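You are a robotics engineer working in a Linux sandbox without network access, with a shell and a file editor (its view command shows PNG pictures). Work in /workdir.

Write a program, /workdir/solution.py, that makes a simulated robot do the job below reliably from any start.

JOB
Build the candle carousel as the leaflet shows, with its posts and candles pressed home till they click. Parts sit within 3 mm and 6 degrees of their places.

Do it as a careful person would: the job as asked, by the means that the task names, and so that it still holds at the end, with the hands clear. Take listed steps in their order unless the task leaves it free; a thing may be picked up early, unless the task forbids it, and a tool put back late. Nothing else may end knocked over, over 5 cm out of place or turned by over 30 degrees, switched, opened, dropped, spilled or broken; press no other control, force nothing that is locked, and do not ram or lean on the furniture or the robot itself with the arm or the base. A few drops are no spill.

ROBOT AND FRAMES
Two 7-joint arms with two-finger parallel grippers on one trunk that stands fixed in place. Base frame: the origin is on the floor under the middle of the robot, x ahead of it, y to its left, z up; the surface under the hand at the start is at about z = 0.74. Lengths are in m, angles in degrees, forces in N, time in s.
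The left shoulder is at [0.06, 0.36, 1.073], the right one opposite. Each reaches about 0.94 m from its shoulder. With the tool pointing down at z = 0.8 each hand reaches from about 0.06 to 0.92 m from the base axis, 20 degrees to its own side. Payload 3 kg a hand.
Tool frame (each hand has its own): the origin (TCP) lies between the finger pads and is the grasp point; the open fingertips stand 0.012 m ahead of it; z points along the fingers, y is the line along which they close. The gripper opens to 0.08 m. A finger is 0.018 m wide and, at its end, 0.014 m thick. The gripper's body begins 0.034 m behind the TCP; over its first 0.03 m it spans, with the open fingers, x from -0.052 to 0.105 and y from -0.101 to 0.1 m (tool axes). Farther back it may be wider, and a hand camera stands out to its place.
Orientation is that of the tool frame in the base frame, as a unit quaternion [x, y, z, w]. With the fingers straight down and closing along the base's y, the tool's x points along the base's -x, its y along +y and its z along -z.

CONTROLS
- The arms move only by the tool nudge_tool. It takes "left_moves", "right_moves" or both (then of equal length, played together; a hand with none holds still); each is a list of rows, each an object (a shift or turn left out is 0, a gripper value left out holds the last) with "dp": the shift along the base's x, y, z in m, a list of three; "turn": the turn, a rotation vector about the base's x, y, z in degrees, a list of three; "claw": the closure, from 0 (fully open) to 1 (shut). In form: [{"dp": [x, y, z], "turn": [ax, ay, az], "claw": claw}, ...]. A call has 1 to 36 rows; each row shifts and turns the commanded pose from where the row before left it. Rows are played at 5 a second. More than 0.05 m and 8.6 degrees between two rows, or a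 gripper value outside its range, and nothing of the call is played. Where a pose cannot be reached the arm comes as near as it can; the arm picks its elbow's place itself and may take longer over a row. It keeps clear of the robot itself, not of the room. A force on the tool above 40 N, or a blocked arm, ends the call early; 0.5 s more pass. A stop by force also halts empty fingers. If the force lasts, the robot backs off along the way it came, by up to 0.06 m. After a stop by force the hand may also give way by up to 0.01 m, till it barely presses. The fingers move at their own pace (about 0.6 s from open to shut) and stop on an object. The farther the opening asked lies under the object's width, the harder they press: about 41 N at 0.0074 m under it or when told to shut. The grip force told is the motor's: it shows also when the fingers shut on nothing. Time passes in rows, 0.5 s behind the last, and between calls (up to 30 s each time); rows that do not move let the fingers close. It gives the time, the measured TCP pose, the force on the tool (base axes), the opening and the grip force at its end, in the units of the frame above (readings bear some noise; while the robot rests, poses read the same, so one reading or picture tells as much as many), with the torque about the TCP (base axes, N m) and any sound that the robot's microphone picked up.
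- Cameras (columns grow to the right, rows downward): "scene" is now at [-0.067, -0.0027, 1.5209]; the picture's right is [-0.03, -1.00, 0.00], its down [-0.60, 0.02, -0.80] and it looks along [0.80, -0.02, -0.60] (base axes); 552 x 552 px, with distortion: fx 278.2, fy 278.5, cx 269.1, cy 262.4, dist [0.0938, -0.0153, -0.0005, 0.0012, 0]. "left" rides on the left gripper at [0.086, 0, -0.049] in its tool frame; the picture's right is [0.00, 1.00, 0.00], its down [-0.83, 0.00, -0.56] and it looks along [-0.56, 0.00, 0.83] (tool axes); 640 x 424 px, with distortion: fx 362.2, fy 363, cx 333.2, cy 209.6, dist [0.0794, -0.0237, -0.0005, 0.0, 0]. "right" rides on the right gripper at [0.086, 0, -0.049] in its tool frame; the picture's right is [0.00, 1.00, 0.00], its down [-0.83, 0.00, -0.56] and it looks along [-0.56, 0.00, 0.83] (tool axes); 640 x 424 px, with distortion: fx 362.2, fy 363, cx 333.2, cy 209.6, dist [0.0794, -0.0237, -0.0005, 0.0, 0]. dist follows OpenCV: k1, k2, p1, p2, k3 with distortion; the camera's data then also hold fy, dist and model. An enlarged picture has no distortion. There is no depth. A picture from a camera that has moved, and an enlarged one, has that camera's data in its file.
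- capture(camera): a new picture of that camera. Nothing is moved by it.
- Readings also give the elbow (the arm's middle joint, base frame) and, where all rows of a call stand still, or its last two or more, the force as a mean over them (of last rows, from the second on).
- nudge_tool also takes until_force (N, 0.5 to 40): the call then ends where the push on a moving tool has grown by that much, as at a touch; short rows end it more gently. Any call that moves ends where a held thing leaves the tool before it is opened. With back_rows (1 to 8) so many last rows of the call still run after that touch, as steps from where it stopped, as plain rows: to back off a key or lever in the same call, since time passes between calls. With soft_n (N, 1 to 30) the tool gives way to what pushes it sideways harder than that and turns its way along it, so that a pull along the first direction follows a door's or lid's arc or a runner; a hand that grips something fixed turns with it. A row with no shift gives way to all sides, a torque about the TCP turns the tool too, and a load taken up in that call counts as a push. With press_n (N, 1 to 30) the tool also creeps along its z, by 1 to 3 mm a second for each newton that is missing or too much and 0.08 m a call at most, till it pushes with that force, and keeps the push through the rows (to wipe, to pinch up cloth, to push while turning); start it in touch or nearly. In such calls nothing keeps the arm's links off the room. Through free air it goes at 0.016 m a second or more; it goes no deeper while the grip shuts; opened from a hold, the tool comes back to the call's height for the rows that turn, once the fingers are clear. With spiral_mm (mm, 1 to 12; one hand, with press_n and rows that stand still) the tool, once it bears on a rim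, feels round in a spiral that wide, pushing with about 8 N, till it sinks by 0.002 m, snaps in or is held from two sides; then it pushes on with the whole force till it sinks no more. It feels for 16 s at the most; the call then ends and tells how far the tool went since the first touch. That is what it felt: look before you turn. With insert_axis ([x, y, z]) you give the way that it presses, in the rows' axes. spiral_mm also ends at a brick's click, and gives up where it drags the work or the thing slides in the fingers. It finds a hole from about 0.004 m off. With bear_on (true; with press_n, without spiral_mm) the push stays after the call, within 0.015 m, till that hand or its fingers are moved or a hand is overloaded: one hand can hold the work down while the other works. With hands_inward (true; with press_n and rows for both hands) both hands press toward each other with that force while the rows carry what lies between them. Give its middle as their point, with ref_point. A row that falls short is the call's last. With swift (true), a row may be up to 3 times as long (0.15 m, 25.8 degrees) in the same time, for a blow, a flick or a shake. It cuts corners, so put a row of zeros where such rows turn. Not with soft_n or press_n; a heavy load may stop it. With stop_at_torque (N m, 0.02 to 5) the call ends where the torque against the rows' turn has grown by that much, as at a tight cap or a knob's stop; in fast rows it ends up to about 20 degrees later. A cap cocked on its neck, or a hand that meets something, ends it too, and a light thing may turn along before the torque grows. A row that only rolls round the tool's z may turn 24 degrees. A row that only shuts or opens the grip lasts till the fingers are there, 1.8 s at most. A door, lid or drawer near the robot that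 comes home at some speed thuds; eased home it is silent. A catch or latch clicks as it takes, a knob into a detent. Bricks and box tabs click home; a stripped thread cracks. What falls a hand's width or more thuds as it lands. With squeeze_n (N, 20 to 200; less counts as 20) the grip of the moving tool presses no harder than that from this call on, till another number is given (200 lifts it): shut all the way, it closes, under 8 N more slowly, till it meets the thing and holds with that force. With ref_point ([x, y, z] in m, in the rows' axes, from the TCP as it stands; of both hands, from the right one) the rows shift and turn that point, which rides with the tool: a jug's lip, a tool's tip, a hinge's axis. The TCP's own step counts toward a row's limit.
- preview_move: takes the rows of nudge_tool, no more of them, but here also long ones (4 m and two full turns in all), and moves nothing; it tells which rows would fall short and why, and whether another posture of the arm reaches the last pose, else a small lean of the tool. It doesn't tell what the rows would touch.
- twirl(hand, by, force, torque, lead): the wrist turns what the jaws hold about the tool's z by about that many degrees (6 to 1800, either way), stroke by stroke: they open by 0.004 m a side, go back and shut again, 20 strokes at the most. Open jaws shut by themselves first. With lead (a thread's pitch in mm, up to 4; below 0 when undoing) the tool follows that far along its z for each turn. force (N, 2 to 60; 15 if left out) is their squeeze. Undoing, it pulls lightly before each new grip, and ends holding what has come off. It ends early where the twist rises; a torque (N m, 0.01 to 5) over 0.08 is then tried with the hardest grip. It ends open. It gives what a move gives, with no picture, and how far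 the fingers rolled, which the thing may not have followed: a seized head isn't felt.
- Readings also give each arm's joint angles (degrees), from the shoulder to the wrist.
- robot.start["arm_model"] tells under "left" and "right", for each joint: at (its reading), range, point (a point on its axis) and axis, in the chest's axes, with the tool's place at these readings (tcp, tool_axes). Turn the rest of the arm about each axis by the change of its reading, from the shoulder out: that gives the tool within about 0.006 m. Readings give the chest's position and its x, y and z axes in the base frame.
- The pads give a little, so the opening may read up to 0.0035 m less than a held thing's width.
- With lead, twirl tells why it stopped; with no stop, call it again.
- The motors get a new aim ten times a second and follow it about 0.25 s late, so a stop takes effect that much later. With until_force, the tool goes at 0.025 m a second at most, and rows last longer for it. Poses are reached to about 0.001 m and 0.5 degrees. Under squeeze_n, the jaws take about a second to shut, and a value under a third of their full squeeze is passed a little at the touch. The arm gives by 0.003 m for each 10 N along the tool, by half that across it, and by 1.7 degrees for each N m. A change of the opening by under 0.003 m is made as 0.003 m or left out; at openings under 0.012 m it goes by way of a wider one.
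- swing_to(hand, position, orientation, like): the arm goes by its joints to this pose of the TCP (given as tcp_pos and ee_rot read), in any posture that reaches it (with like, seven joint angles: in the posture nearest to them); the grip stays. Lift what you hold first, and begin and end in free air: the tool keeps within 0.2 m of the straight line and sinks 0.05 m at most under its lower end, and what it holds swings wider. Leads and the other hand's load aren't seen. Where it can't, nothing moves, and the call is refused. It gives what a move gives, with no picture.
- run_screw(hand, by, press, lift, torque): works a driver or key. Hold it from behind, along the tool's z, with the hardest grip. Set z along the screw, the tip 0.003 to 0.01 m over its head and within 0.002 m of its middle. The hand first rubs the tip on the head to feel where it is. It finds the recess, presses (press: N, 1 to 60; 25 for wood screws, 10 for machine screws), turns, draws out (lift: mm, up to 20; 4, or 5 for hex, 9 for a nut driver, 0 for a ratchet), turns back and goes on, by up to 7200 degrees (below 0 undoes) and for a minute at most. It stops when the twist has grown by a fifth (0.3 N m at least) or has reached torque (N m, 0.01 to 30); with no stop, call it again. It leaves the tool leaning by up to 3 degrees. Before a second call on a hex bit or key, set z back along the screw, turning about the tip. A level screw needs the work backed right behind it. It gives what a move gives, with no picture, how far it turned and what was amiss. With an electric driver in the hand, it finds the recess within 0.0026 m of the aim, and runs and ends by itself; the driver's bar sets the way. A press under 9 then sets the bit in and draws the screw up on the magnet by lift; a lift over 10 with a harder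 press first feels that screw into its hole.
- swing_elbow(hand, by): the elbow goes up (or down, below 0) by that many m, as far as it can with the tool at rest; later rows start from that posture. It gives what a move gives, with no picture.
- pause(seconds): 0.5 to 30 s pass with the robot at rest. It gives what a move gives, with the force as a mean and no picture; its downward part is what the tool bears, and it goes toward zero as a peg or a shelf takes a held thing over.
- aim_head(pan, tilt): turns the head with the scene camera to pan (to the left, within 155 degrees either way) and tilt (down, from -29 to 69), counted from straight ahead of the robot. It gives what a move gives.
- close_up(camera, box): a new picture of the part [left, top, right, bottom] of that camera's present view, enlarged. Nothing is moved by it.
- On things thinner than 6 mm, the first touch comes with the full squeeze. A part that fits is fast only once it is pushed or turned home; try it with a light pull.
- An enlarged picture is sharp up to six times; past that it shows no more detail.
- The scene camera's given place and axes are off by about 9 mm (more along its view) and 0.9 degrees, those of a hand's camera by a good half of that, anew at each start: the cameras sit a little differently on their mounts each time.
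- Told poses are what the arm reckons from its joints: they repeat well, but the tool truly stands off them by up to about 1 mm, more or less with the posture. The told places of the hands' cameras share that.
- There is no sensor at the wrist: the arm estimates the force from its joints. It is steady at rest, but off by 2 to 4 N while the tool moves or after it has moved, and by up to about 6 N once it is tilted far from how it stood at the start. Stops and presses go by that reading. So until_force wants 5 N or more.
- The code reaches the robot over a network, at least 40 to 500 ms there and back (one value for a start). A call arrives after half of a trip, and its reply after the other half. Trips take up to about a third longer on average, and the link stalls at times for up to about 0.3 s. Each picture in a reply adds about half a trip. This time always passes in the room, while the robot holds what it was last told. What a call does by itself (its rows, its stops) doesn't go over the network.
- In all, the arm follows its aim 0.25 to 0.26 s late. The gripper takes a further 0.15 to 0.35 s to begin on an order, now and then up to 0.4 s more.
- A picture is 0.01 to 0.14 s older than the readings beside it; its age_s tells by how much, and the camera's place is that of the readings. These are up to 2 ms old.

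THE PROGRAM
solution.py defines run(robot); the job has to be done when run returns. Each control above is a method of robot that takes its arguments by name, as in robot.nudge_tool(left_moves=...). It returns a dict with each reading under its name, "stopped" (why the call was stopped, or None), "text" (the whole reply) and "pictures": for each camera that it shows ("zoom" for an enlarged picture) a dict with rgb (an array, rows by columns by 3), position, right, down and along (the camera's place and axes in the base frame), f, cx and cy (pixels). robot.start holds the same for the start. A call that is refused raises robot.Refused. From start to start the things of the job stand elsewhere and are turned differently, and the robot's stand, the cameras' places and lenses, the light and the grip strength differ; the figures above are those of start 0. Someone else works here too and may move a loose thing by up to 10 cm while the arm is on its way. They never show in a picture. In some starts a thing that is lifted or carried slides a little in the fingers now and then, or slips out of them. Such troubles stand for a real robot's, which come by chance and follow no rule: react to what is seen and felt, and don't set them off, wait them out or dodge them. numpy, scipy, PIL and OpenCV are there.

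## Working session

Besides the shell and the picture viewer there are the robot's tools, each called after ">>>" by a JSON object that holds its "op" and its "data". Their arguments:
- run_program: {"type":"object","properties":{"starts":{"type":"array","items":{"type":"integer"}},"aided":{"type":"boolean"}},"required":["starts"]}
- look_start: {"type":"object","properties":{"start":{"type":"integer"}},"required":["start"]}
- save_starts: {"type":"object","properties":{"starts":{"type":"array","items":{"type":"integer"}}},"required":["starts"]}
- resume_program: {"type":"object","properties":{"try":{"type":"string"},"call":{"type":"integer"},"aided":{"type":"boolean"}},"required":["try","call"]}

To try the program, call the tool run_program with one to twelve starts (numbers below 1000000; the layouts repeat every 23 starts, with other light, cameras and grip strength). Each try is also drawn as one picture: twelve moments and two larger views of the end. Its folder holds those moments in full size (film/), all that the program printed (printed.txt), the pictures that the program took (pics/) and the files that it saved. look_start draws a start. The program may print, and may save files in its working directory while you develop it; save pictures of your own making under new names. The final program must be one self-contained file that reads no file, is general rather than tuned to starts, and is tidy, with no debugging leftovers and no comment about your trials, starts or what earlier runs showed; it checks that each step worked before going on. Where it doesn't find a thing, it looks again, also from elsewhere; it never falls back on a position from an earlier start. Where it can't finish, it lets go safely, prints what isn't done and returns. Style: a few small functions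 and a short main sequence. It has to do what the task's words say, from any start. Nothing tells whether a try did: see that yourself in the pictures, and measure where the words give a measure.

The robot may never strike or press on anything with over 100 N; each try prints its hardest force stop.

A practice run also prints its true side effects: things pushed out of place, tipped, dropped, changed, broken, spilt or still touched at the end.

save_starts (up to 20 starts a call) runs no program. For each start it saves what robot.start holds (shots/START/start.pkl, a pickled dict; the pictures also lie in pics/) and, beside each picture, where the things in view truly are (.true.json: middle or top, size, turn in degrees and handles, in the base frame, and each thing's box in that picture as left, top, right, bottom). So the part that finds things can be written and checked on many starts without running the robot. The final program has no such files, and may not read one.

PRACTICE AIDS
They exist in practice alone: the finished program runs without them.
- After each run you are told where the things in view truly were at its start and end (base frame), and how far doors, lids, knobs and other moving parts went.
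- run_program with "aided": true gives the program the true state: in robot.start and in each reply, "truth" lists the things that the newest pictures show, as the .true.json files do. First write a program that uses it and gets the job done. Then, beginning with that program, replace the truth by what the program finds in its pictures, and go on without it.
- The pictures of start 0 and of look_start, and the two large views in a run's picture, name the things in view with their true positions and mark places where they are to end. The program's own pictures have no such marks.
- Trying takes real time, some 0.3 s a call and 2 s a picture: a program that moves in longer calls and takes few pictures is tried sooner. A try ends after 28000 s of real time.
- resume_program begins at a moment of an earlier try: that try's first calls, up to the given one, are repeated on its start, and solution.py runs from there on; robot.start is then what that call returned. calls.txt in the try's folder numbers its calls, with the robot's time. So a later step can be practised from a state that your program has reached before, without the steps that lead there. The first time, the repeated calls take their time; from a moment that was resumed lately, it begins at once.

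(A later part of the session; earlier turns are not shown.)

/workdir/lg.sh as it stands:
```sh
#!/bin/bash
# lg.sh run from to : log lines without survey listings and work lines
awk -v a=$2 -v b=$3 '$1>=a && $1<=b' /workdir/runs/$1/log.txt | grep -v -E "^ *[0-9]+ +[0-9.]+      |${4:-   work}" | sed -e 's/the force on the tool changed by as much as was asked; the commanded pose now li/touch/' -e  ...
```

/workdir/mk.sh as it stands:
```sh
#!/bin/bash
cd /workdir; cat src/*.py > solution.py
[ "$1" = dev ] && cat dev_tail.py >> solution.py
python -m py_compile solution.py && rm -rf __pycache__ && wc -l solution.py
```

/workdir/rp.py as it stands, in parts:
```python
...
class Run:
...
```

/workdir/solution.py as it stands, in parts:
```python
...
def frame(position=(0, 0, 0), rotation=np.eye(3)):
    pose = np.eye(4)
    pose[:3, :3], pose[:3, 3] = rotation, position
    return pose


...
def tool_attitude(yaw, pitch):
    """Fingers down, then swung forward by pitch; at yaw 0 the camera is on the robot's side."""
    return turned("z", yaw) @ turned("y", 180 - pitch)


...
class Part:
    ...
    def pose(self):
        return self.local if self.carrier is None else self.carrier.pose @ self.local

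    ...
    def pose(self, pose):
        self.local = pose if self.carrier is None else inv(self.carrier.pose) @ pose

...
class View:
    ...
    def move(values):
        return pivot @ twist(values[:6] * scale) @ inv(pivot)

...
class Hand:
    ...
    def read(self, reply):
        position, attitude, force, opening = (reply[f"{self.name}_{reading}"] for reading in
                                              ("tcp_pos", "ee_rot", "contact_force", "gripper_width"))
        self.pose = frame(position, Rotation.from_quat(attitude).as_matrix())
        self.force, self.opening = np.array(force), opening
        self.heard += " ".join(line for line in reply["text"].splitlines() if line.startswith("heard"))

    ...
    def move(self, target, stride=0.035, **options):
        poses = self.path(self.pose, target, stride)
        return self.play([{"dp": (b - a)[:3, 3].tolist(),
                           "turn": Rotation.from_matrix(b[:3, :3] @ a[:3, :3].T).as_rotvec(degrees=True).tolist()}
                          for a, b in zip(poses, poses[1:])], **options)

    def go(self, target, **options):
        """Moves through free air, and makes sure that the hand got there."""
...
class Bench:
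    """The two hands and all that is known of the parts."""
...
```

```bash
cd /workdir && python ev.py 016_start3 | cut -c1-150; ./lg.sh 016_start3 0 75 | head -40
```

```text
== 016_start3
2 ** MOVED wooden fir [0. 0. 0.] now [490. 202. 756.] tilt 100
2 ** MOVED brass spindle [0. 0. 0.] now [528. 142. 821.] tilt 3
6 TROUBLE in fetch the fir is not where it was
37 ** SLID wooden fir [ 1. 0.8 -0.5] tilt 92->8 z 984 w 19.6
46 ** SLID wooden fir [-0.1 -0.3 0.3] tilt 8->1 z 983 w 19.6
56 ** MOVED carousel turntable [-1. 0. 0.] now [599. -36. 779.] tilt 4
56 ** MOVED wooden fir [-2. 2. 1.] now [577. -57. 798.] tilt 4
57 ** MOVED carousel turntable [1. 0. 0.] now [600. -36. 779.] tilt 0
57 ** MOVED wooden fir [ 1. -1. -1.] now [578. -58. 797.] tilt 0
71 ** SLID wooden snowman [0.6 0.2 2.4] tilt 0->1 z 911 w 22.4
80 ** SLID carousel base [ 0.6 -1.4 -2.3] tilt 0->0 z 758 w 22.4
81 ** SLID carousel base [ -2.9 1.6 -15.1] tilt 0->0 z 758 w 22.4
81 ** MOVED carousel turntable [1. 0. 1.] now [601. -36. 780.] tilt 5
81 ** MOVED wooden fir [ 3. -1. 2.] now [581. -59. 799.] tilt 5
81 ** MOVED wooden fir [4. 0. 2.] now [595. -7. 799.] tilt 5
82 ** MOVED carousel turntable [-2. 0. -1.] now [599. -36. 779.] tilt 0
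82 ** MOVED wooden fir [-3. 1. -2.] now [578. -58. 797.] tilt 0
82 ** MOVED wooden fir [-3. 1. -2.] now [592. -6. 797.] tilt 0
153 ** SLID turned post [-0.8 -0.3 6.9] tilt 0->0 z 940 w 15.7
243 ** SLID brass spindle [ 0.2 -0.6 -0.3] tilt 3->0 z 878 w 15.0
311 -> stopped in row 22 (right hand): the force on the tool passed its limit at 40 N (the readings are from after
311 TROUBLE in fetch the left hand was stopped on its way
333 -> stopped in row 22 (left hand): the force on the tool passed its limit at 47 N (the readings are from after 
333 TROUBLE in fetch the left hand was stopped on its way
356 -> stopped in row 22 (left hand): the force on the tool passed its limit at 55 N (the readings are from after 
356 TROUBLE in fetch the left hand was stopped on its way
379 -> stopped in row 22 (left hand): the force on the tool passed its limit at 60 N (the readings are from after 
379 TROUBLE in fetch the left hand was stopped on its way
403 -> stopped in row 22 (left hand): the force on the tool passed its limit at 43 N (the readings are from after 
403 TROUBLE in fetch the left hand was stopped on its way
428 TROUBLE in fetch the left hand does not reach its aim
453 TROUBLE in fetch the left hand does not reach its aim
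477 TROUBLE in fetch the left hand does not reach its aim
501 TROUBLE in fetch the left hand does not reach its aim
525 TROUBLE in fetch the left hand does not reach its aim
549 TROUBLE in fetch the left hand does not reach its aim
549 END cpu 123
 1 278.3 CHOOSE 1s left fir [527.3 192. 744.8] lean 0.1 spin 0 | tool [527.3 192. 776.8] lean 160.0 spin 45 | seat [31. 0. 6.]
 6 288.1 rest fir moved [-0.4 0.8 0.1] lean 0.0 0.00 vs truth [37. -9.2 16.4]
 6 288.1 TROUBLE in fetch the fir is not where it was
 25 313.2 survey 4 views 15s
 25 313.2 base at [599.3 -37.5 739.5] lean 0.1 spin -1
 25 313.2 CHOOSE 0s left fir [516.1 211.2 761. ] lean 101.4 spin -159 | tool [486.7 200.2 761.9] lean 128.6 spin -159 | seat [31. 0. 6.]
 32 349.6 rest fir moved [-0.4 1.1 -0.6] lean 99.9 0.71 vs truth [ 0.3 0.9 -0.3]
 35 355.1 fetched [515.7 212.4 760.4] lean 99.9 spin -160 vs truth [-2.7 -1.1 -2.3] w 19.6 local [19. -0.2 24.6] lean 129.9 spin -0
 43 370.1 inspected [21. -0.2 27.8] lean 137.0 spin -0 0.74 vs truth [-0.6 -0.6 -0.2] 4.0s
 48 385.7 held [21.2 -0.2 28. ] lean 137.0 spin -0 0.42 w 19.6 vs truth [-0.4 0. -0.3] 0.3s
 51 395.0 held [21.3 -0.2 28.1] lean 136.9 spin 0 0.44 w 19.6 vs truth [-0. 0.3 -0.9] 0.4s
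 54 397.8 held [21.3 -0.2 28.1] lean 136.9 spin -0 0.43 w 19.6 vs truth [ 0.1 0.7 -1. ] 0.5s
 54 397.8 aligned True [ 0. 0. 15.9] lean 0.3 spin 0 | tool [593. -3.1 820.6] lean 136.8 spin -118
 56 400.9 inserted True [ 0.1 0. -1.4] lean 0.4 spin 0 [1.7 1.2 2.4]
 60 404.6 rest fir moved [-0.4 -0.3 -0.1] lean 0.1 0.73 vs truth [0.9 0.2 0.2]
 60 404.6 DONE fir
 60 404.6 CHOOSE 1s left snowman [712.3 342.5 745.2] lean 0.0 spin 0 | tool [712.3 342.5 770.2] lean 170.0 spin -60 | seat [-15.5 -26.8 6. ]
 66 417.9 rest snowman moved [-2. 1. 0.6] lean 0.1 0.81 vs truth [ 0.3 -0.5 -0.2]
 69 423.9 fetched [710.3 343.5 745.8] lean 0.1 spin -0 vs truth [-0.7 -0.5 -0.2] w 22.7 local [ 3.8 -0.6 24.8] lean 169.8 spin -59
 73 430.0 held [ 4.2 -0. 27.4] lean 169.8 spin -60 0.78 w 22.4 vs truth [ 0.2 -0.5 -0.4] 0.3s
```

```bash
cd /workdir && ./lg.sh 016_start3 300 432 | head -30; python - <<'EOF'
from rp import *
R=Run('016_start3')
for c in (308,309,310,311,312,333,356,427,428):
    n,k,o=R.log[c-1]
    print(c,n,[ (a,len(b)) for a,b in k.items() if 'moves' in a],np.array(o['left_tcp_pos'])*1e3,np.array(o['left_joint angles']),np.array(o['left_elbow'])*1e3,'R',np.array(o['right_tcp_pos'])*1e3,np.array(o['right_elbow'])*1e3)
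print(R.log[310][2]['text'][:900]); print(R.log[427][2]['text'][:600])
EOF
```

```text
 300 790.8 held [10.7 0.6 55.4] lean 169.9 spin 60 0.72 w 14.0 vs truth [-1.3 -0. 2.1] 0.5s
 300 790.8 aligned True [-0. 0.3 22.3] lean 0.3 spin 0 | tool [513.5 -33.2 841.5] lean 170.1 spin -1
 302 794.5 -> row 1 (right hand): the force on the tool changed by as much as was asked; the commanded pose now l ['heard: snap'] [0.5131, -0.034, 0.8186] [-0.2, -0.9, -0.7] 0.014
 302 794.5 inserted True [-0.1 -0. -0.7] lean 0.4 spin -0 [-0.2 -0.9 -0.7]
 303 795.4 pressed True [-0.6 -1. -1. ]
 307 799.0 rest candle moved [-0.5 0.2 -0.3] lean 0.1 0.54 vs truth [-1.4 0.3 2.7]
 307 799.0 DONE candle
 307 799.0 CHOOSE 3s left candle [ 502.9 -332.5 746.4] lean 0.0 spin 0 | tool [ 502.8 -332.5 802.4] lean 160.0 spin -60 | seat [ 0. 86. 23.]
 311 815.6 -> row 22 (right hand): the force on the tool passed its limit at 40 N (the readings are from after th [] [0.4941, -0.2618, 1.0789] [-0.6, -0.6, 0.7] 0.0339
 311 815.6 TROUBLE in fetch the left hand was stopped on its way
 329 837.2 survey 4 views 3s
 329 837.2 base at [598.7 -37.2 739.7] lean 0.2 spin -1
 329 837.2 CHOOSE 3s left candle [ 503.1 -332.1 746.2] lean 0.0 spin 0 | tool [ 503. -332.1 802.2] lean 160.0 spin -60 | seat [ 0. 86. 23.]
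 333 851.5 -> row 22 (left hand): the force on the tool passed its limit at 47 N (the readings are from after the [] [0.5021, -0.2867, 1.0809] [-0.7, 2.9, -0.8] 0.0339
 333 851.5 TROUBLE in fetch the left hand was stopped on its way
 352 874.1 survey 4 views 2s
 352 874.1 base at [599. -37.2 739.1] lean 0.2 spin -1
 352 874.1 CHOOSE 3s left candle [ 503.1 -332.3 746. ] lean 0.0 spin 0 | tool [ 503. -332.3 802. ] lean 160.0 spin -60 | seat [ 0. 86. 23.]
 356 888.0 -> row 22 (left hand): the force on the tool passed its limit at 55 N (the readings are from after the [] [0.505, -0.2852, 1.0794] [0.3, 1.0, 0.3] 0.0339
 356 888.0 TROUBLE in fetch the left hand was stopped on its way
 375 911.2 survey 4 views 2s
 375 911.2 base at [598.7 -37.2 739.6] lean 0.1 spin -1
 375 911.2 CHOOSE 3s left candle [ 502.9 -332.3 746. ] lean 0.0 spin 0 | tool [ 502.9 -332.3 802. ] lean 160.0 spin -60 | seat [ 0. 86. 23.]
 379 924.8 -> row 22 (left hand): the force on the tool passed its limit at 60 N (the readings are from after the [] [0.5004, -0.2885, 1.0794] [-0.8, -2.8, 0.4] 0.0339
 379 924.8 TROUBLE in fetch the left hand was stopped on its way
 399 948.9 survey 4 views 2s
 399 948.9 base at [598.8 -37.2 739.9] lean 0.2 spin -1
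 399 948.9 CHOOSE 3s left candle [ 503. -332.2 746.2] lean 0.0 spin 0 | tool [ 503. -332.2 802.2] lean 160.0 spin -60 | seat [ 0. 86. 23.]
 403 962.9 -> row 22 (left hand): the force on the tool passed its limit at 43 N (the readings are from after the [] [0.4999, -0.2807, 1.08] [-1.6, -0.6, -0.3] 0.0339
 403 962.9 TROUBLE in fetch the left hand was stopped on its way
308 nudge_tool [('left_moves', 1)] [ 400.5  419.5 1079.2] [-79.4 -69.5  53.1 147.7  48.6  90.4 -53.8] [  74.1   73.9 1230. ] R [513.2 -34.6 879.4] [  88.1 -129.  1301.9]
309 nudge_tool [('right_moves', 5)] [ 400.9  419.  1079.1] [-79.4 -69.5  53.2 147.6  48.6  90.4 -53.7] [  74.1   73.9 1230. ] R [ 513.6  -34.7 1019.7] [  46.9 -179.  1345.1]
310 nudge_tool [('right_moves', 12)] [ 401.1  419.2 1079.1] [-79.4 -69.5  53.2 147.6  48.6  90.4 -53.7] [  74.1   73.9 1230. ] R [ 399.6 -419.3 1079.5] [ -31.8 -220.9 1354.2]
311 nudge_tool [('left_moves', 22)] [ 494.1 -261.8 1078.9] [ 17.1  40.4  53.1  80.3 -38.1  58.5  19.6] [ 271.9  226.3 1282. ] R [ 399.3 -420.3 1080.5] [ -31.8 -220.9 1354.2]
312 nudge_tool [('left_moves', 11)] [ 499.9  103.2 1079.5] [-21.6 -11.   49.5 125.4   9.7  61.8  23.2] [  76.   298.9 1392.9] R [ 399.4 -420.6 1080. ] [ -31.8 -220.9 1354.2]
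333 nudge_tool [('left_moves', 22)] [ 502.1 -286.7 1080.9] [ 20.2  44.3  52.3  74.3 -37.9  57.7  11.9] [ 279.1  209.8 1264. ] R [ 400.1 -431.5 1080.6] [ -21.2 -216.1 1355.1]
356 nudge_tool [('left_moves', 22)] [ 505.  -285.2 1079.4] [ 19.5  44.2  52.3  75.2 -37.9  56.7  11.8] [ 280.1  212.  1265.1] R [ 400.9 -431.4 1080.3] [ -16.9 -206.  1350. ]
427 nudge_tool [('left_moves', 1)] [ 510.8 -305.1 1079.9] [ 25.5  46.8  47.9  67.6 -35.3  58.5  10. ] [ 276.   189.  1249.2] R [ 396.7 -427.  1078.7] [ -10.9 -178.7 1334.9]
428 nudge_tool [('left_moves', 1)] [ 510.8 -305.1 1080. ] [ 25.5  46.8  47.9  67.6 -35.4  58.5  10. ] [ 276.   189.  1249.2] R [ 396.7 -427.  1078.7] [ -10.9 -178.7 1334.9]
t: 815.6
left_tcp_pos: [0.4941, -0.2618, 1.0789]
left_ee_rot: [0.452, 0.879, -0.071, 0.134]
left_contact_force: [-0.6, -0.6, 0.7]
left_moment: [0.11, -0.02, 0.19]
left_gripper_width: 0.0339
left_grasp_force: 0.1
left_joint angles: [17.1, 40.4, 53.1, 80.3, -38.1, 58.5, 19.6]
left_elbow: [0.2719, 0.2263, 1.282]
left hand out of reach, approached as far as the arm can: row 22 (row 22: the arm would meet the other arm; short by 0.01 m and 1.0 degrees)
right_tcp_pos: [0.3993, -0.4203, 1.0805]
right_ee_rot: [-0.001, 1.0, -0.001, 0.002]
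right_contact_force: [-0.3, 0.5, 0.8]
right_moment: [-0.16, 0.13, -0.04]
right_gripper_width: 0.0259
right_grasp_force: 0.0
right_joint angles: [-42.7, -42.9, 29.0, 151.6, 20.7, 68.7, -28.5]
right_elbow: [-0.0318, -0.2209, 1.3542]
left joints allow a turn about the tool's z of: [240.0, -110.0]
chest position: [-0.0001, 0.0002, 1.0728]
chest axes: [[1.0, -0.0001,
t: 1002.4
left_tcp_pos: [0.5108, -0.3051, 1.08]
left_ee_rot: [0.496, 0.85, -0.102, 0.147]
left_contact_force: [11.4, 22.2, 1.5]
left_moment: [-1.34, 0.7, -1.93]
left_gripper_width: 0.0339
left_grasp_force: 0.0
left_joint angles: [25.5, 46.8, 47.9, 67.6, -35.4, 58.5, 10.0]
left_elbow: [0.276, 0.189, 1.2492]
left hand out of reach, approached as far as the arm can: row 1 (row 1: the arm would meet the other arm; short by 0.028 m and 2.0 degrees)
right_tcp_pos: [0.3967, -0.427, 1.0787]
right_ee_rot: [-0.013, 1.0, 0.015, 0.009]
right_contact_force: [-14.4, -21.6, -1.3]
right_moment: [1.17, -0.81, 
```

View /workdir/runs/016_start3/film.png

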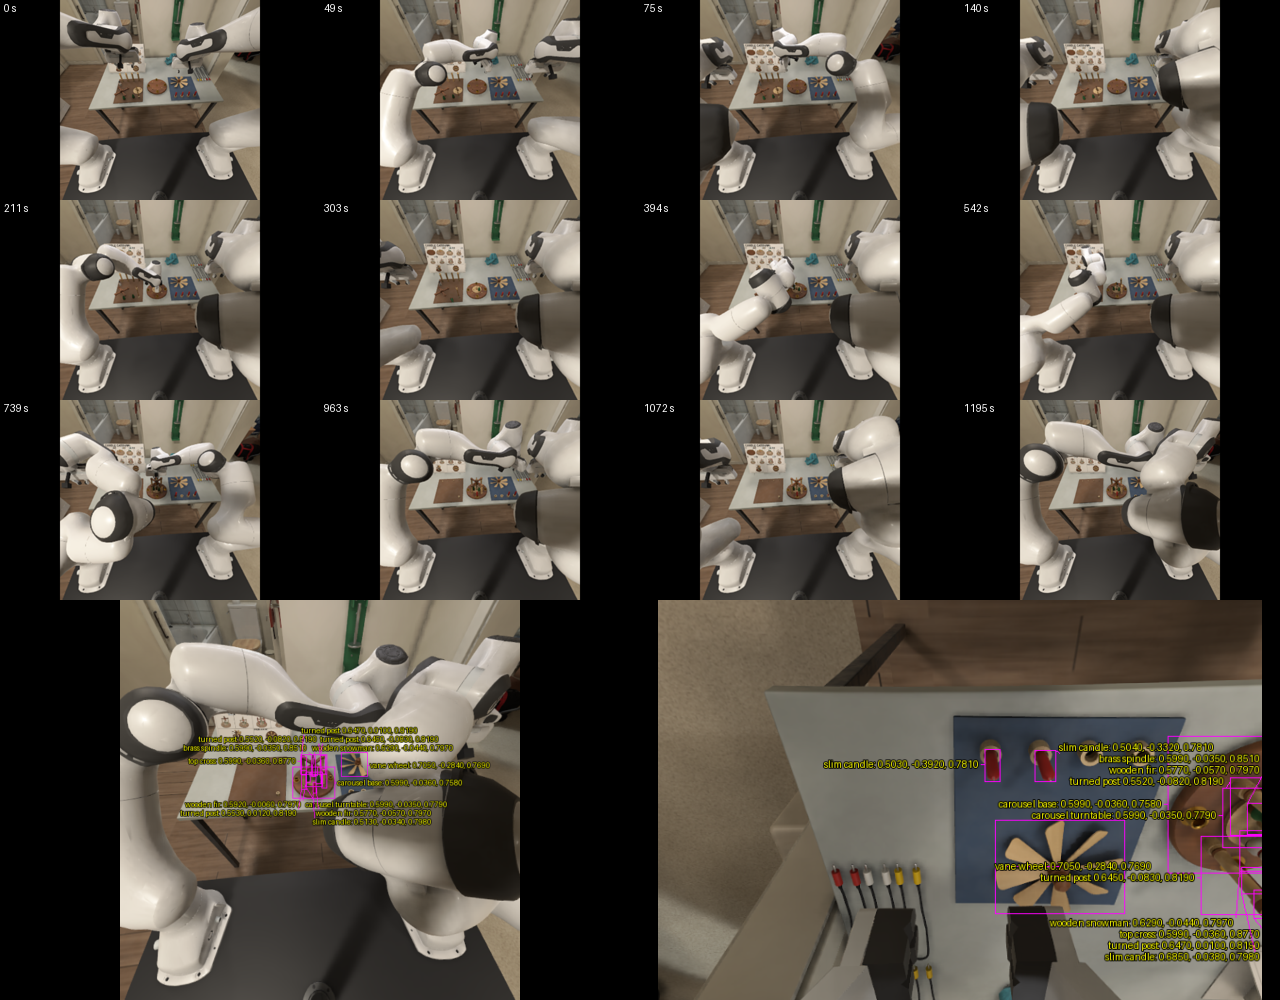

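```bash
cd /workdir && python - <<'EOF'
from rp import *
for name in ('014_start1','014_start2','014_start4','016_start3'):
    R=Run(name)
    for h,s in (('left',1),('right',-1)):
        E=np.array([o[h+'_elbow'] for n,k,o in R.log if h+'_elbow' in o]);J=np.array([o[h+'_joint angles'] for n,k,o in R.log if h+'_elbow' in o])
        print(name,h,'elbow y*side',np.percentile(E[:,1]*s,[0,10,50,90,100])*1e3,'z min',E[:,2].min(),'x',E[:,0].min(),E[:,0].max(),'j3',J[:,2].min(),J[:,2].max())
    for c,(n,k,o) in enumerate(R.log,1):
        for l in o['text'].split('\n'):
            if 'out of reach' in l and not (name=='016_start3' and c>310): print('   ',c,l[:200])
m=R.start.get('arm_model') or Run('014_start1').start['arm_model']
for j in m['left']['joints'] if 'joints' in m['left'] else m['left']: print(j)
EOF
python - <<'EOF'
import cv2,numpy as np
ims=[cv2.resize(cv2.imread(f'/workdir/shots/{s}/pics/000_scene.png'),(320,320),interpolation=cv2.INTER_AREA) for s in range(12)]
cv2.imwrite('/tmp/m.png',np.vstack([np.hstack(ims[i:i+4]) for i in (0,4,8)]))
EOF
```

```text
014_start1 left elbow y*side [199.9 244.9 331.  542.  545.1] z min 1.1269 x -0.071 0.375 j3 -9.6 136.9
014_start1 right elbow y*side [167.9 182.6 213.9 379.  445.9] z min 1.1131 x -0.0681 0.373 j3 -6.3 75.5
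014_start2 left elbow y*side [195.9 214.  301.9 540.1 541.1] z min 1.158 x -0.0691 0.3669 j3 -8.7 137.0
014_start2 right elbow y*side [203.  330.3 574.1 576.  668.2] z min 1.107 x -0.0708 0.3852 j3 -10.9 132.8
014_start4 left elbow y*side [ 69.  110.  365.  457.4 510. ] z min 1.1628 x -0.067 0.37 j3 -6.4 80.7
014_start4 right elbow y*side [167.  220.1 249.1 262.  409.8] z min 1.187 x -0.0731 0.3311 j3 -18.2 98.5
016_start3 left elbow y*side [ 40.9  54.1 190.  321.7 363.9] z min 1.0792 x -0.066 0.3211 j3 -1.9 118.7
016_start3 right elbow y*side [106.1 138.  180.  249.  400. ] z min 1.1692 x -0.0318 0.371 j3 28.9 127.6
at
range
point
axis
slides
tcp
tool_axes
```

View /tmp/m.png

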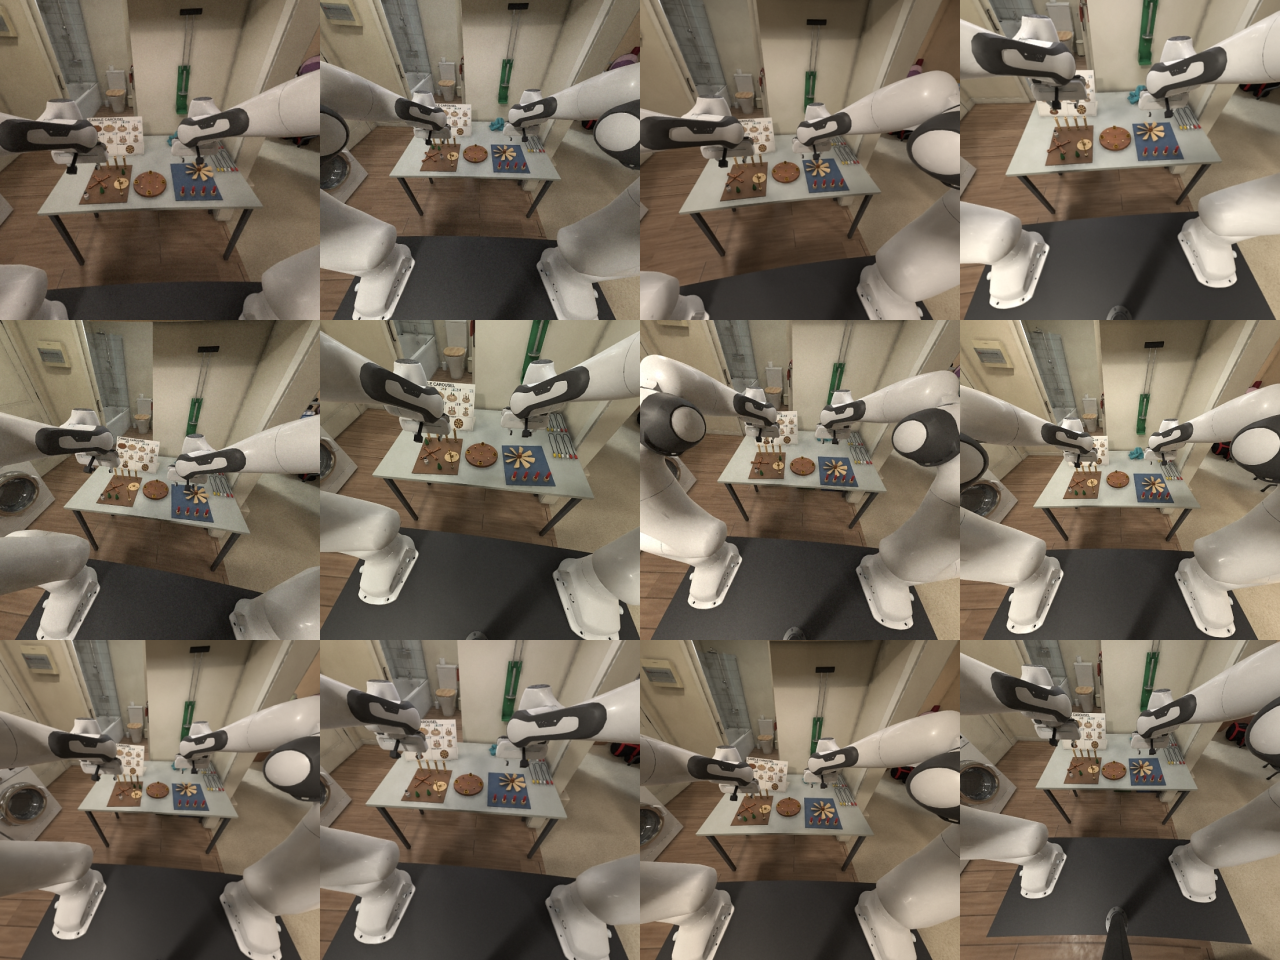

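```bash
cd /workdir && ./mk.sh && cat >> solution.py <<'EOF'


def run(robot):
    np.set_printoptions(precision=0, suppress=True, linewidth=200)
    b = Bench(robot); ims = []
    def show(tag, h):
        r = robot.pause(seconds=0.5); h.read(r)
        print(tag, h.name, r['t'], h.pose[:3, 3] * 1e3, np.array(r[h.name + '_joint angles']), np.array(r[h.name + '_elbow']) * 1e3)
    for pan in (65, -65):
        robot.aim_head(pan=pan, tilt=35); ims.append(robot.capture(camera='scene')['pictures']['scene']['rgb'])
    cv2.imwrite('sides.png', np.hstack(ims)[..., ::-1])
    for h in b.hands:
        h.rest = frame((0.30, 0.66 * h.side, 1.10)) @ tool_attitude(0, 0)
        h.go(h.rest); show('rest', h)
    for h in b.hands:
        for k in range(2):
            for x, y, z, yaw, pitch in (0.6, 0.2, 1.0, -160, 45), (0.55, -0.1, 1.0, 60, 0), (0.5, 0.2, 1.0, -120, 30), (0.5, -0.3, 1.0, -60, 20):
                h.move(frame((x, y * h.side, z)) @ tool_attitude(yaw * h.side, pitch)); show('  ', h)
            h.go(h.rest); show('back', h)
            if k == 0:
                r = robot.swing_elbow(hand=h.name, by=0.3); show('elbow', h)
            else:
                r = robot.swing_to(hand=h.name, position=h.rest[:3, 3].tolist(), orientation=Rotation.from_matrix(h.rest[:3, :3]).as_quat().tolist(), like=robot.start[h.name + '_joint angles']); show('swing', h)
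            print([l for l in r['text'].split('\n') if not l.startswith(('left_', 'right_', 'chest', 'head'))])
EOF
```

```text
1173 solution.py
```

>>> {"op": "run_program", "data": {"starts": [3], "aided": true}}

```text
start 3: the program ran to its end; ended at 171 s after 56 calls; force stops 0; side effects: none; picture: runs/017_start3/film.png
truly, at the start (base frame, m): carousel base middle [0.659, -0.042, 0.758], turned -90.0 degrees; carousel turntable middle [0.615, 0.158, 0.761], turned -90.0 degrees; wooden snowman middle [0.71, 0.344, 0.773], turned 167.0 degrees; wooden fir middle [0.515, 0.278, 0.773], turned -90.0 degrees; wooden fir middle [0.527, 0.193, 0.773], turned 109.0 degrees; top cross middle [0.615, 0.316, 0.758], turned 79.0 degrees; brass spindle middle [0.528, 0.142, 0.821], turned -90.0 degrees; vane wheel middle [0.705, -0.284, 0.769], turned -170.0 degrees; turned post middle [0.765, 0.33, 0.804], turned -90.0 degrees; turned post middle [0.765, 0.27, 0.804], turned -90.0 degrees; turned post middle [0.765, 0.21, 0.804], turned -90.0 degrees; turned post middle [0.765, 0.15, 0.804], turned -90.0 degrees; slim candle middle [0.508, -0.212, 0.781], turned -91.0 degrees; slim candle middle [0.506, -0.272, 0.781], turned -91.0 degrees; slim candle middle [0.505, -0.332, 0.781], turned -91.0 degrees; slim candle middle [0.503, -0.392, 0.781], turned -91.0 degrees
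truly, at the end (base frame, m): carousel base middle [0.659, -0.042, 0.758], turned -90.0 degrees; carousel turntable middle [0.615, 0.158, 0.761], turned -90.0 degrees; wooden snowman middle [0.71, 0.344, 0.773], turned 167.0 degrees; wooden fir middle [0.515, 0.278, 0.773], turned -90.0 degrees; wooden fir middle [0.527, 0.193, 0.773], turned 109.0 degrees; top cross middle [0.615, 0.316, 0.758], turned 79.0 degrees; brass spindle middle [0.528, 0.142, 0.821], turned -90.0 degrees; vane wheel middle [0.705, -0.284, 0.769], turned -170.0 degrees; turned post middle [0.765, 0.33, 0.804], turned -90.0 degrees; turned post middle [0.765, 0.27, 0.804], turned -90.0 degrees; turned post middle [0.765, 0.21, 0.804], turned -90.0 degrees; turned post middle [0.765, 0.15, 0.804], turned -90.0 degrees; slim candle middle [0.508, -0.212, 0.781], turned -91.0 degrees; slim candle middle [0.506, -0.272, 0.781], turned -91.0 degrees; slim candle middle [0.505, -0.332, 0.781], turned -91.0 degrees; slim candle middle [0.503, -0.392, 0.781], turned -91.0 degrees
] [-17. -36. -30. 144. -18.  69. -35.] [ -72. -364. 1372.]
   left 22.7 [ 599.  200. 1000.] [ 144.  -51. -116.   85.  -12.  102. -129.] [ 321.  460. 1242.]
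   left 30.3 [ 556.  -72. 1000.] [164. -67. -91.  94. -71.  89. 117.] [ 363.  363. 1195.]
   left 36.6 [500. 201. 999.] [106. -83. -80. 130. -52.  79. -64.] [ 225.  637. 1123.]
   left 44.1 [ 501. -300. 1000.] [ 81.  44. -35.  78.  34.  47. -21.] [ 147.  101. 1252.]
back left 51.8 [ 300.  660. 1101.] [ 30. -72. -56. 139. -53.  98.  -4.] [-156.  562. 1212.]
elbow left 55.6 [ 300.  660. 1102.] [-44. -30.  -6. 144.  -4.  67. -48.] [ -11.  305. 1387.]
['t: 54.4', 'left hand out of reach, approached as far as the arm can: row 1']
   left 62.1 [ 599.  200. 1000.] [  12.   32.   -4.   84.   22.  104. -154.] [ 293.  317. 1298.]
   left 70.0 [ 551. -100. 1000.] [ 56.  26. -15.  94.   7.  61.  99.] [ 195.  197. 1322.]
   left 76.9 [ 501.  200. 1000.] [  39.   -2.  -28.  133.   30.   64. -126.] [ 130.  354. 1392.]
   left 81.9 [ 500. -300. 1000.] [ 73.  41. -23.  79.  22.  44. -16.] [ 168.  117. 1263.]
back left 89.6 [ 300.  660. 1098.] [ 23. -64. -55. 140. -48.  90.  -9.] [-157.  525. 1253.]
swing left 92.3 [ 300.  660. 1100.] [  1. -44. -44. 143. -30.  74. -25.] [-115.  420. 1342.]
['t: 91.1']
   right 98.9 [ 600. -199. 1001.] [  42.   42.  -47.   82.   40.  114. -167.] [ 287. -236. 1272.]
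   right 107.5 [ 548.  100. 1001.] [ 98.  57. -78.  91.  57.  80.  73.] [ 103.  -78. 1232.]
   right 114.6 [ 500. -201. 1001.] [ 131.    5. -122.  132.   35.   66. -130.] [ 124. -327. 1391.]
   right 120.1 [ 501.  301. 1000.] [ 96.  58. -63.  75.  62.  59. -31.] [ 105.  -66. 1207.]
back right 128.6 [ 301. -658. 1102.] [  86.   39. -143.  143.   23.   71.  -72.] [ 119. -217. 1361.]
elbow right 131.1 [ 301. -658. 1102.] [  99.   34. -154.  144.   16.   68.  -65.] [  78. -239. 1376.]
['t: 129.8', 'right hand out of reach, approached as far as the arm can: row 1']
   right 137.6 [ 600. -200. 1000.] [ 150.  -45. -127.   85.   -4.  101. -134.] [ 315. -432. 1263.]
   right 145.3 [ 553.   73. 1000.] [164. -68. -90.  94. -72.  90. 119.] [ 365. -363. 1189.]
   right 151.6 [ 500. -200. 1000.] [106. -81. -81. 130. -50.  78. -65.] [ 223. -636. 1133.]
   right 159.2 [ 500.  299. 1000.] [ 80.  44. -33.  78.  32.  47. -20.] [ 151. -104. 1255.]
back right 166.9 [ 300. -660. 1099.] [ 28. -71. -56. 139. -52.  96.  -5.] [-157. -556. 1219.]
swing right 170.8 [ 300. -661. 1100.] [ -7. -39. -38. 143. -25.  71. -30.] [ -95. -393. 1358.]
['t: 169.6']
```

View /workdir/runs/017_start3/sides.png

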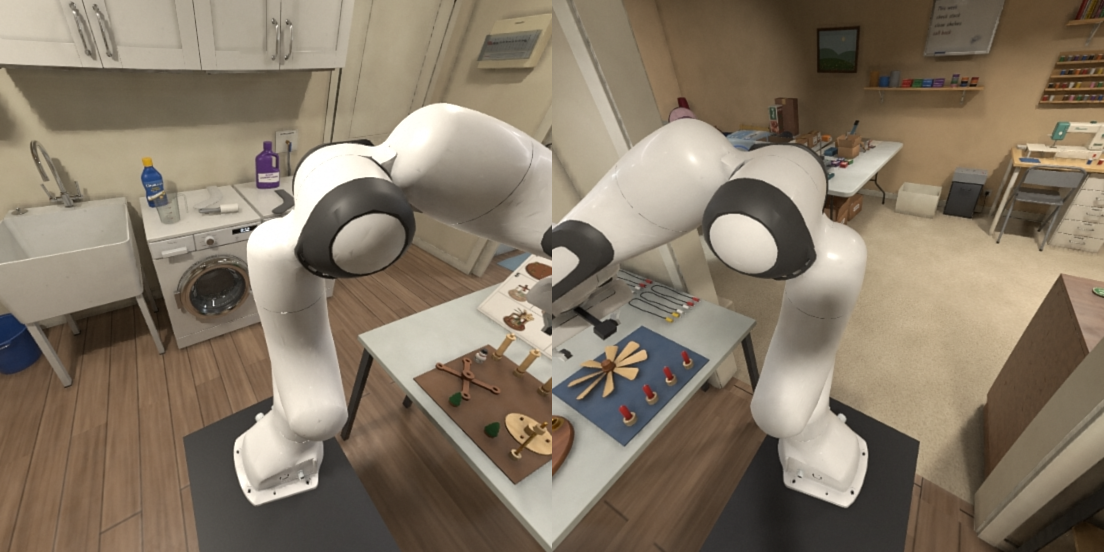

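```bash
cd /workdir && head -3 runs/017_start3/printed.txt; python - <<'EOF'
from rp import *
m=Run('014_start1').start['arm_model']
np.set_printoptions(precision=3)
for h in m:
    print(h)
    for k in ('at','range','point','axis','tcp','tool_axes'): print(' ',k,np.array(m[h][k]).round(3).tolist())
EOF
```

```text
rest left 10.7 [ 300.  660. 1101.] [-10. -38. -36. 143. -22.  71. -32.] [ -88.  384. 1363.]
rest right 16.2 [ 301. -659. 1100.] [-17. -36. -30. 144. -18.  69. -35.] [ -72. -364. 1372.]
   left 22.7 [ 599.  200. 1000.] [ 144.  -51. -116.   85.  -12.  102. -129.] [ 321.  460. 1242.]
left
  at [7.96, -1.3, 3.77, 127.2, 0.15, 54.16, 11.56]
  range [[-164.0, 164.0], [-99.0, 99.0], [-164.0, 164.0], [6.0, 174.0], [-164.0, 164.0], [-33.0, 179.0], [-209.0, 119.0]]
  point [[0.06, 0.36, 0.0], [0.06, 0.36, 0.0], [0.053, 0.361, 0.316], [0.134, 0.344, 0.318], [0.486, 0.271, 0.16], [0.486, 0.271, 0.16], [0.572, 0.254, 0.052]]
  axis [[0.0, 0.0, -1.0], [0.138, 0.99, 0.0], [0.022, -0.003, -1.0], [0.203, 0.979, 0.002], [-0.793, 0.164, 0.586], [0.202, 0.979, -0.001], [0.001, 0.0, 1.0]]
  tcp [0.572, 0.254, -0.048]
  tool_axes [[-1.0, 0.001, 0.001], [0.001, 1.0, -0.0], [-0.001, -0.0, -1.0]]
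right
  at [6.23, 5.18, 4.81, 118.96, -0.45, 55.9, 11.25]
  range [[-164.0, 164.0], [-99.0, 99.0], [-164.0, 164.0], [6.0, 174.0], [-164.0, 164.0], [-33.0, 179.0], [-209.0, 119.0]]
  point [[0.06, -0.36, 0.0], [0.06, -0.36, 0.0], [0.088, -0.357, 0.315], [0.169, -0.341, 0.307], [0.526, -0.27, 0.16], [0.526, -0.27, 0.16], [0.612, -0.253, 0.053]]
  axis [[0.0, 0.0, 1.0], [-0.108, 0.994, 0.0], [0.09, 0.01, 0.996], [-0.191, 0.982, 0.008], [0.812, 0.162, -0.561], [-0.196, 0.981, 0.001], [-0.0, 0.001, -1.0]]
  tcp [0.612, -0.253, -0.047]
  tool_axes [[-1.0, -0.0, 0.0], [-0.0, 1.0, 0.001], [-0.0, 0.001, -1.0]]
```

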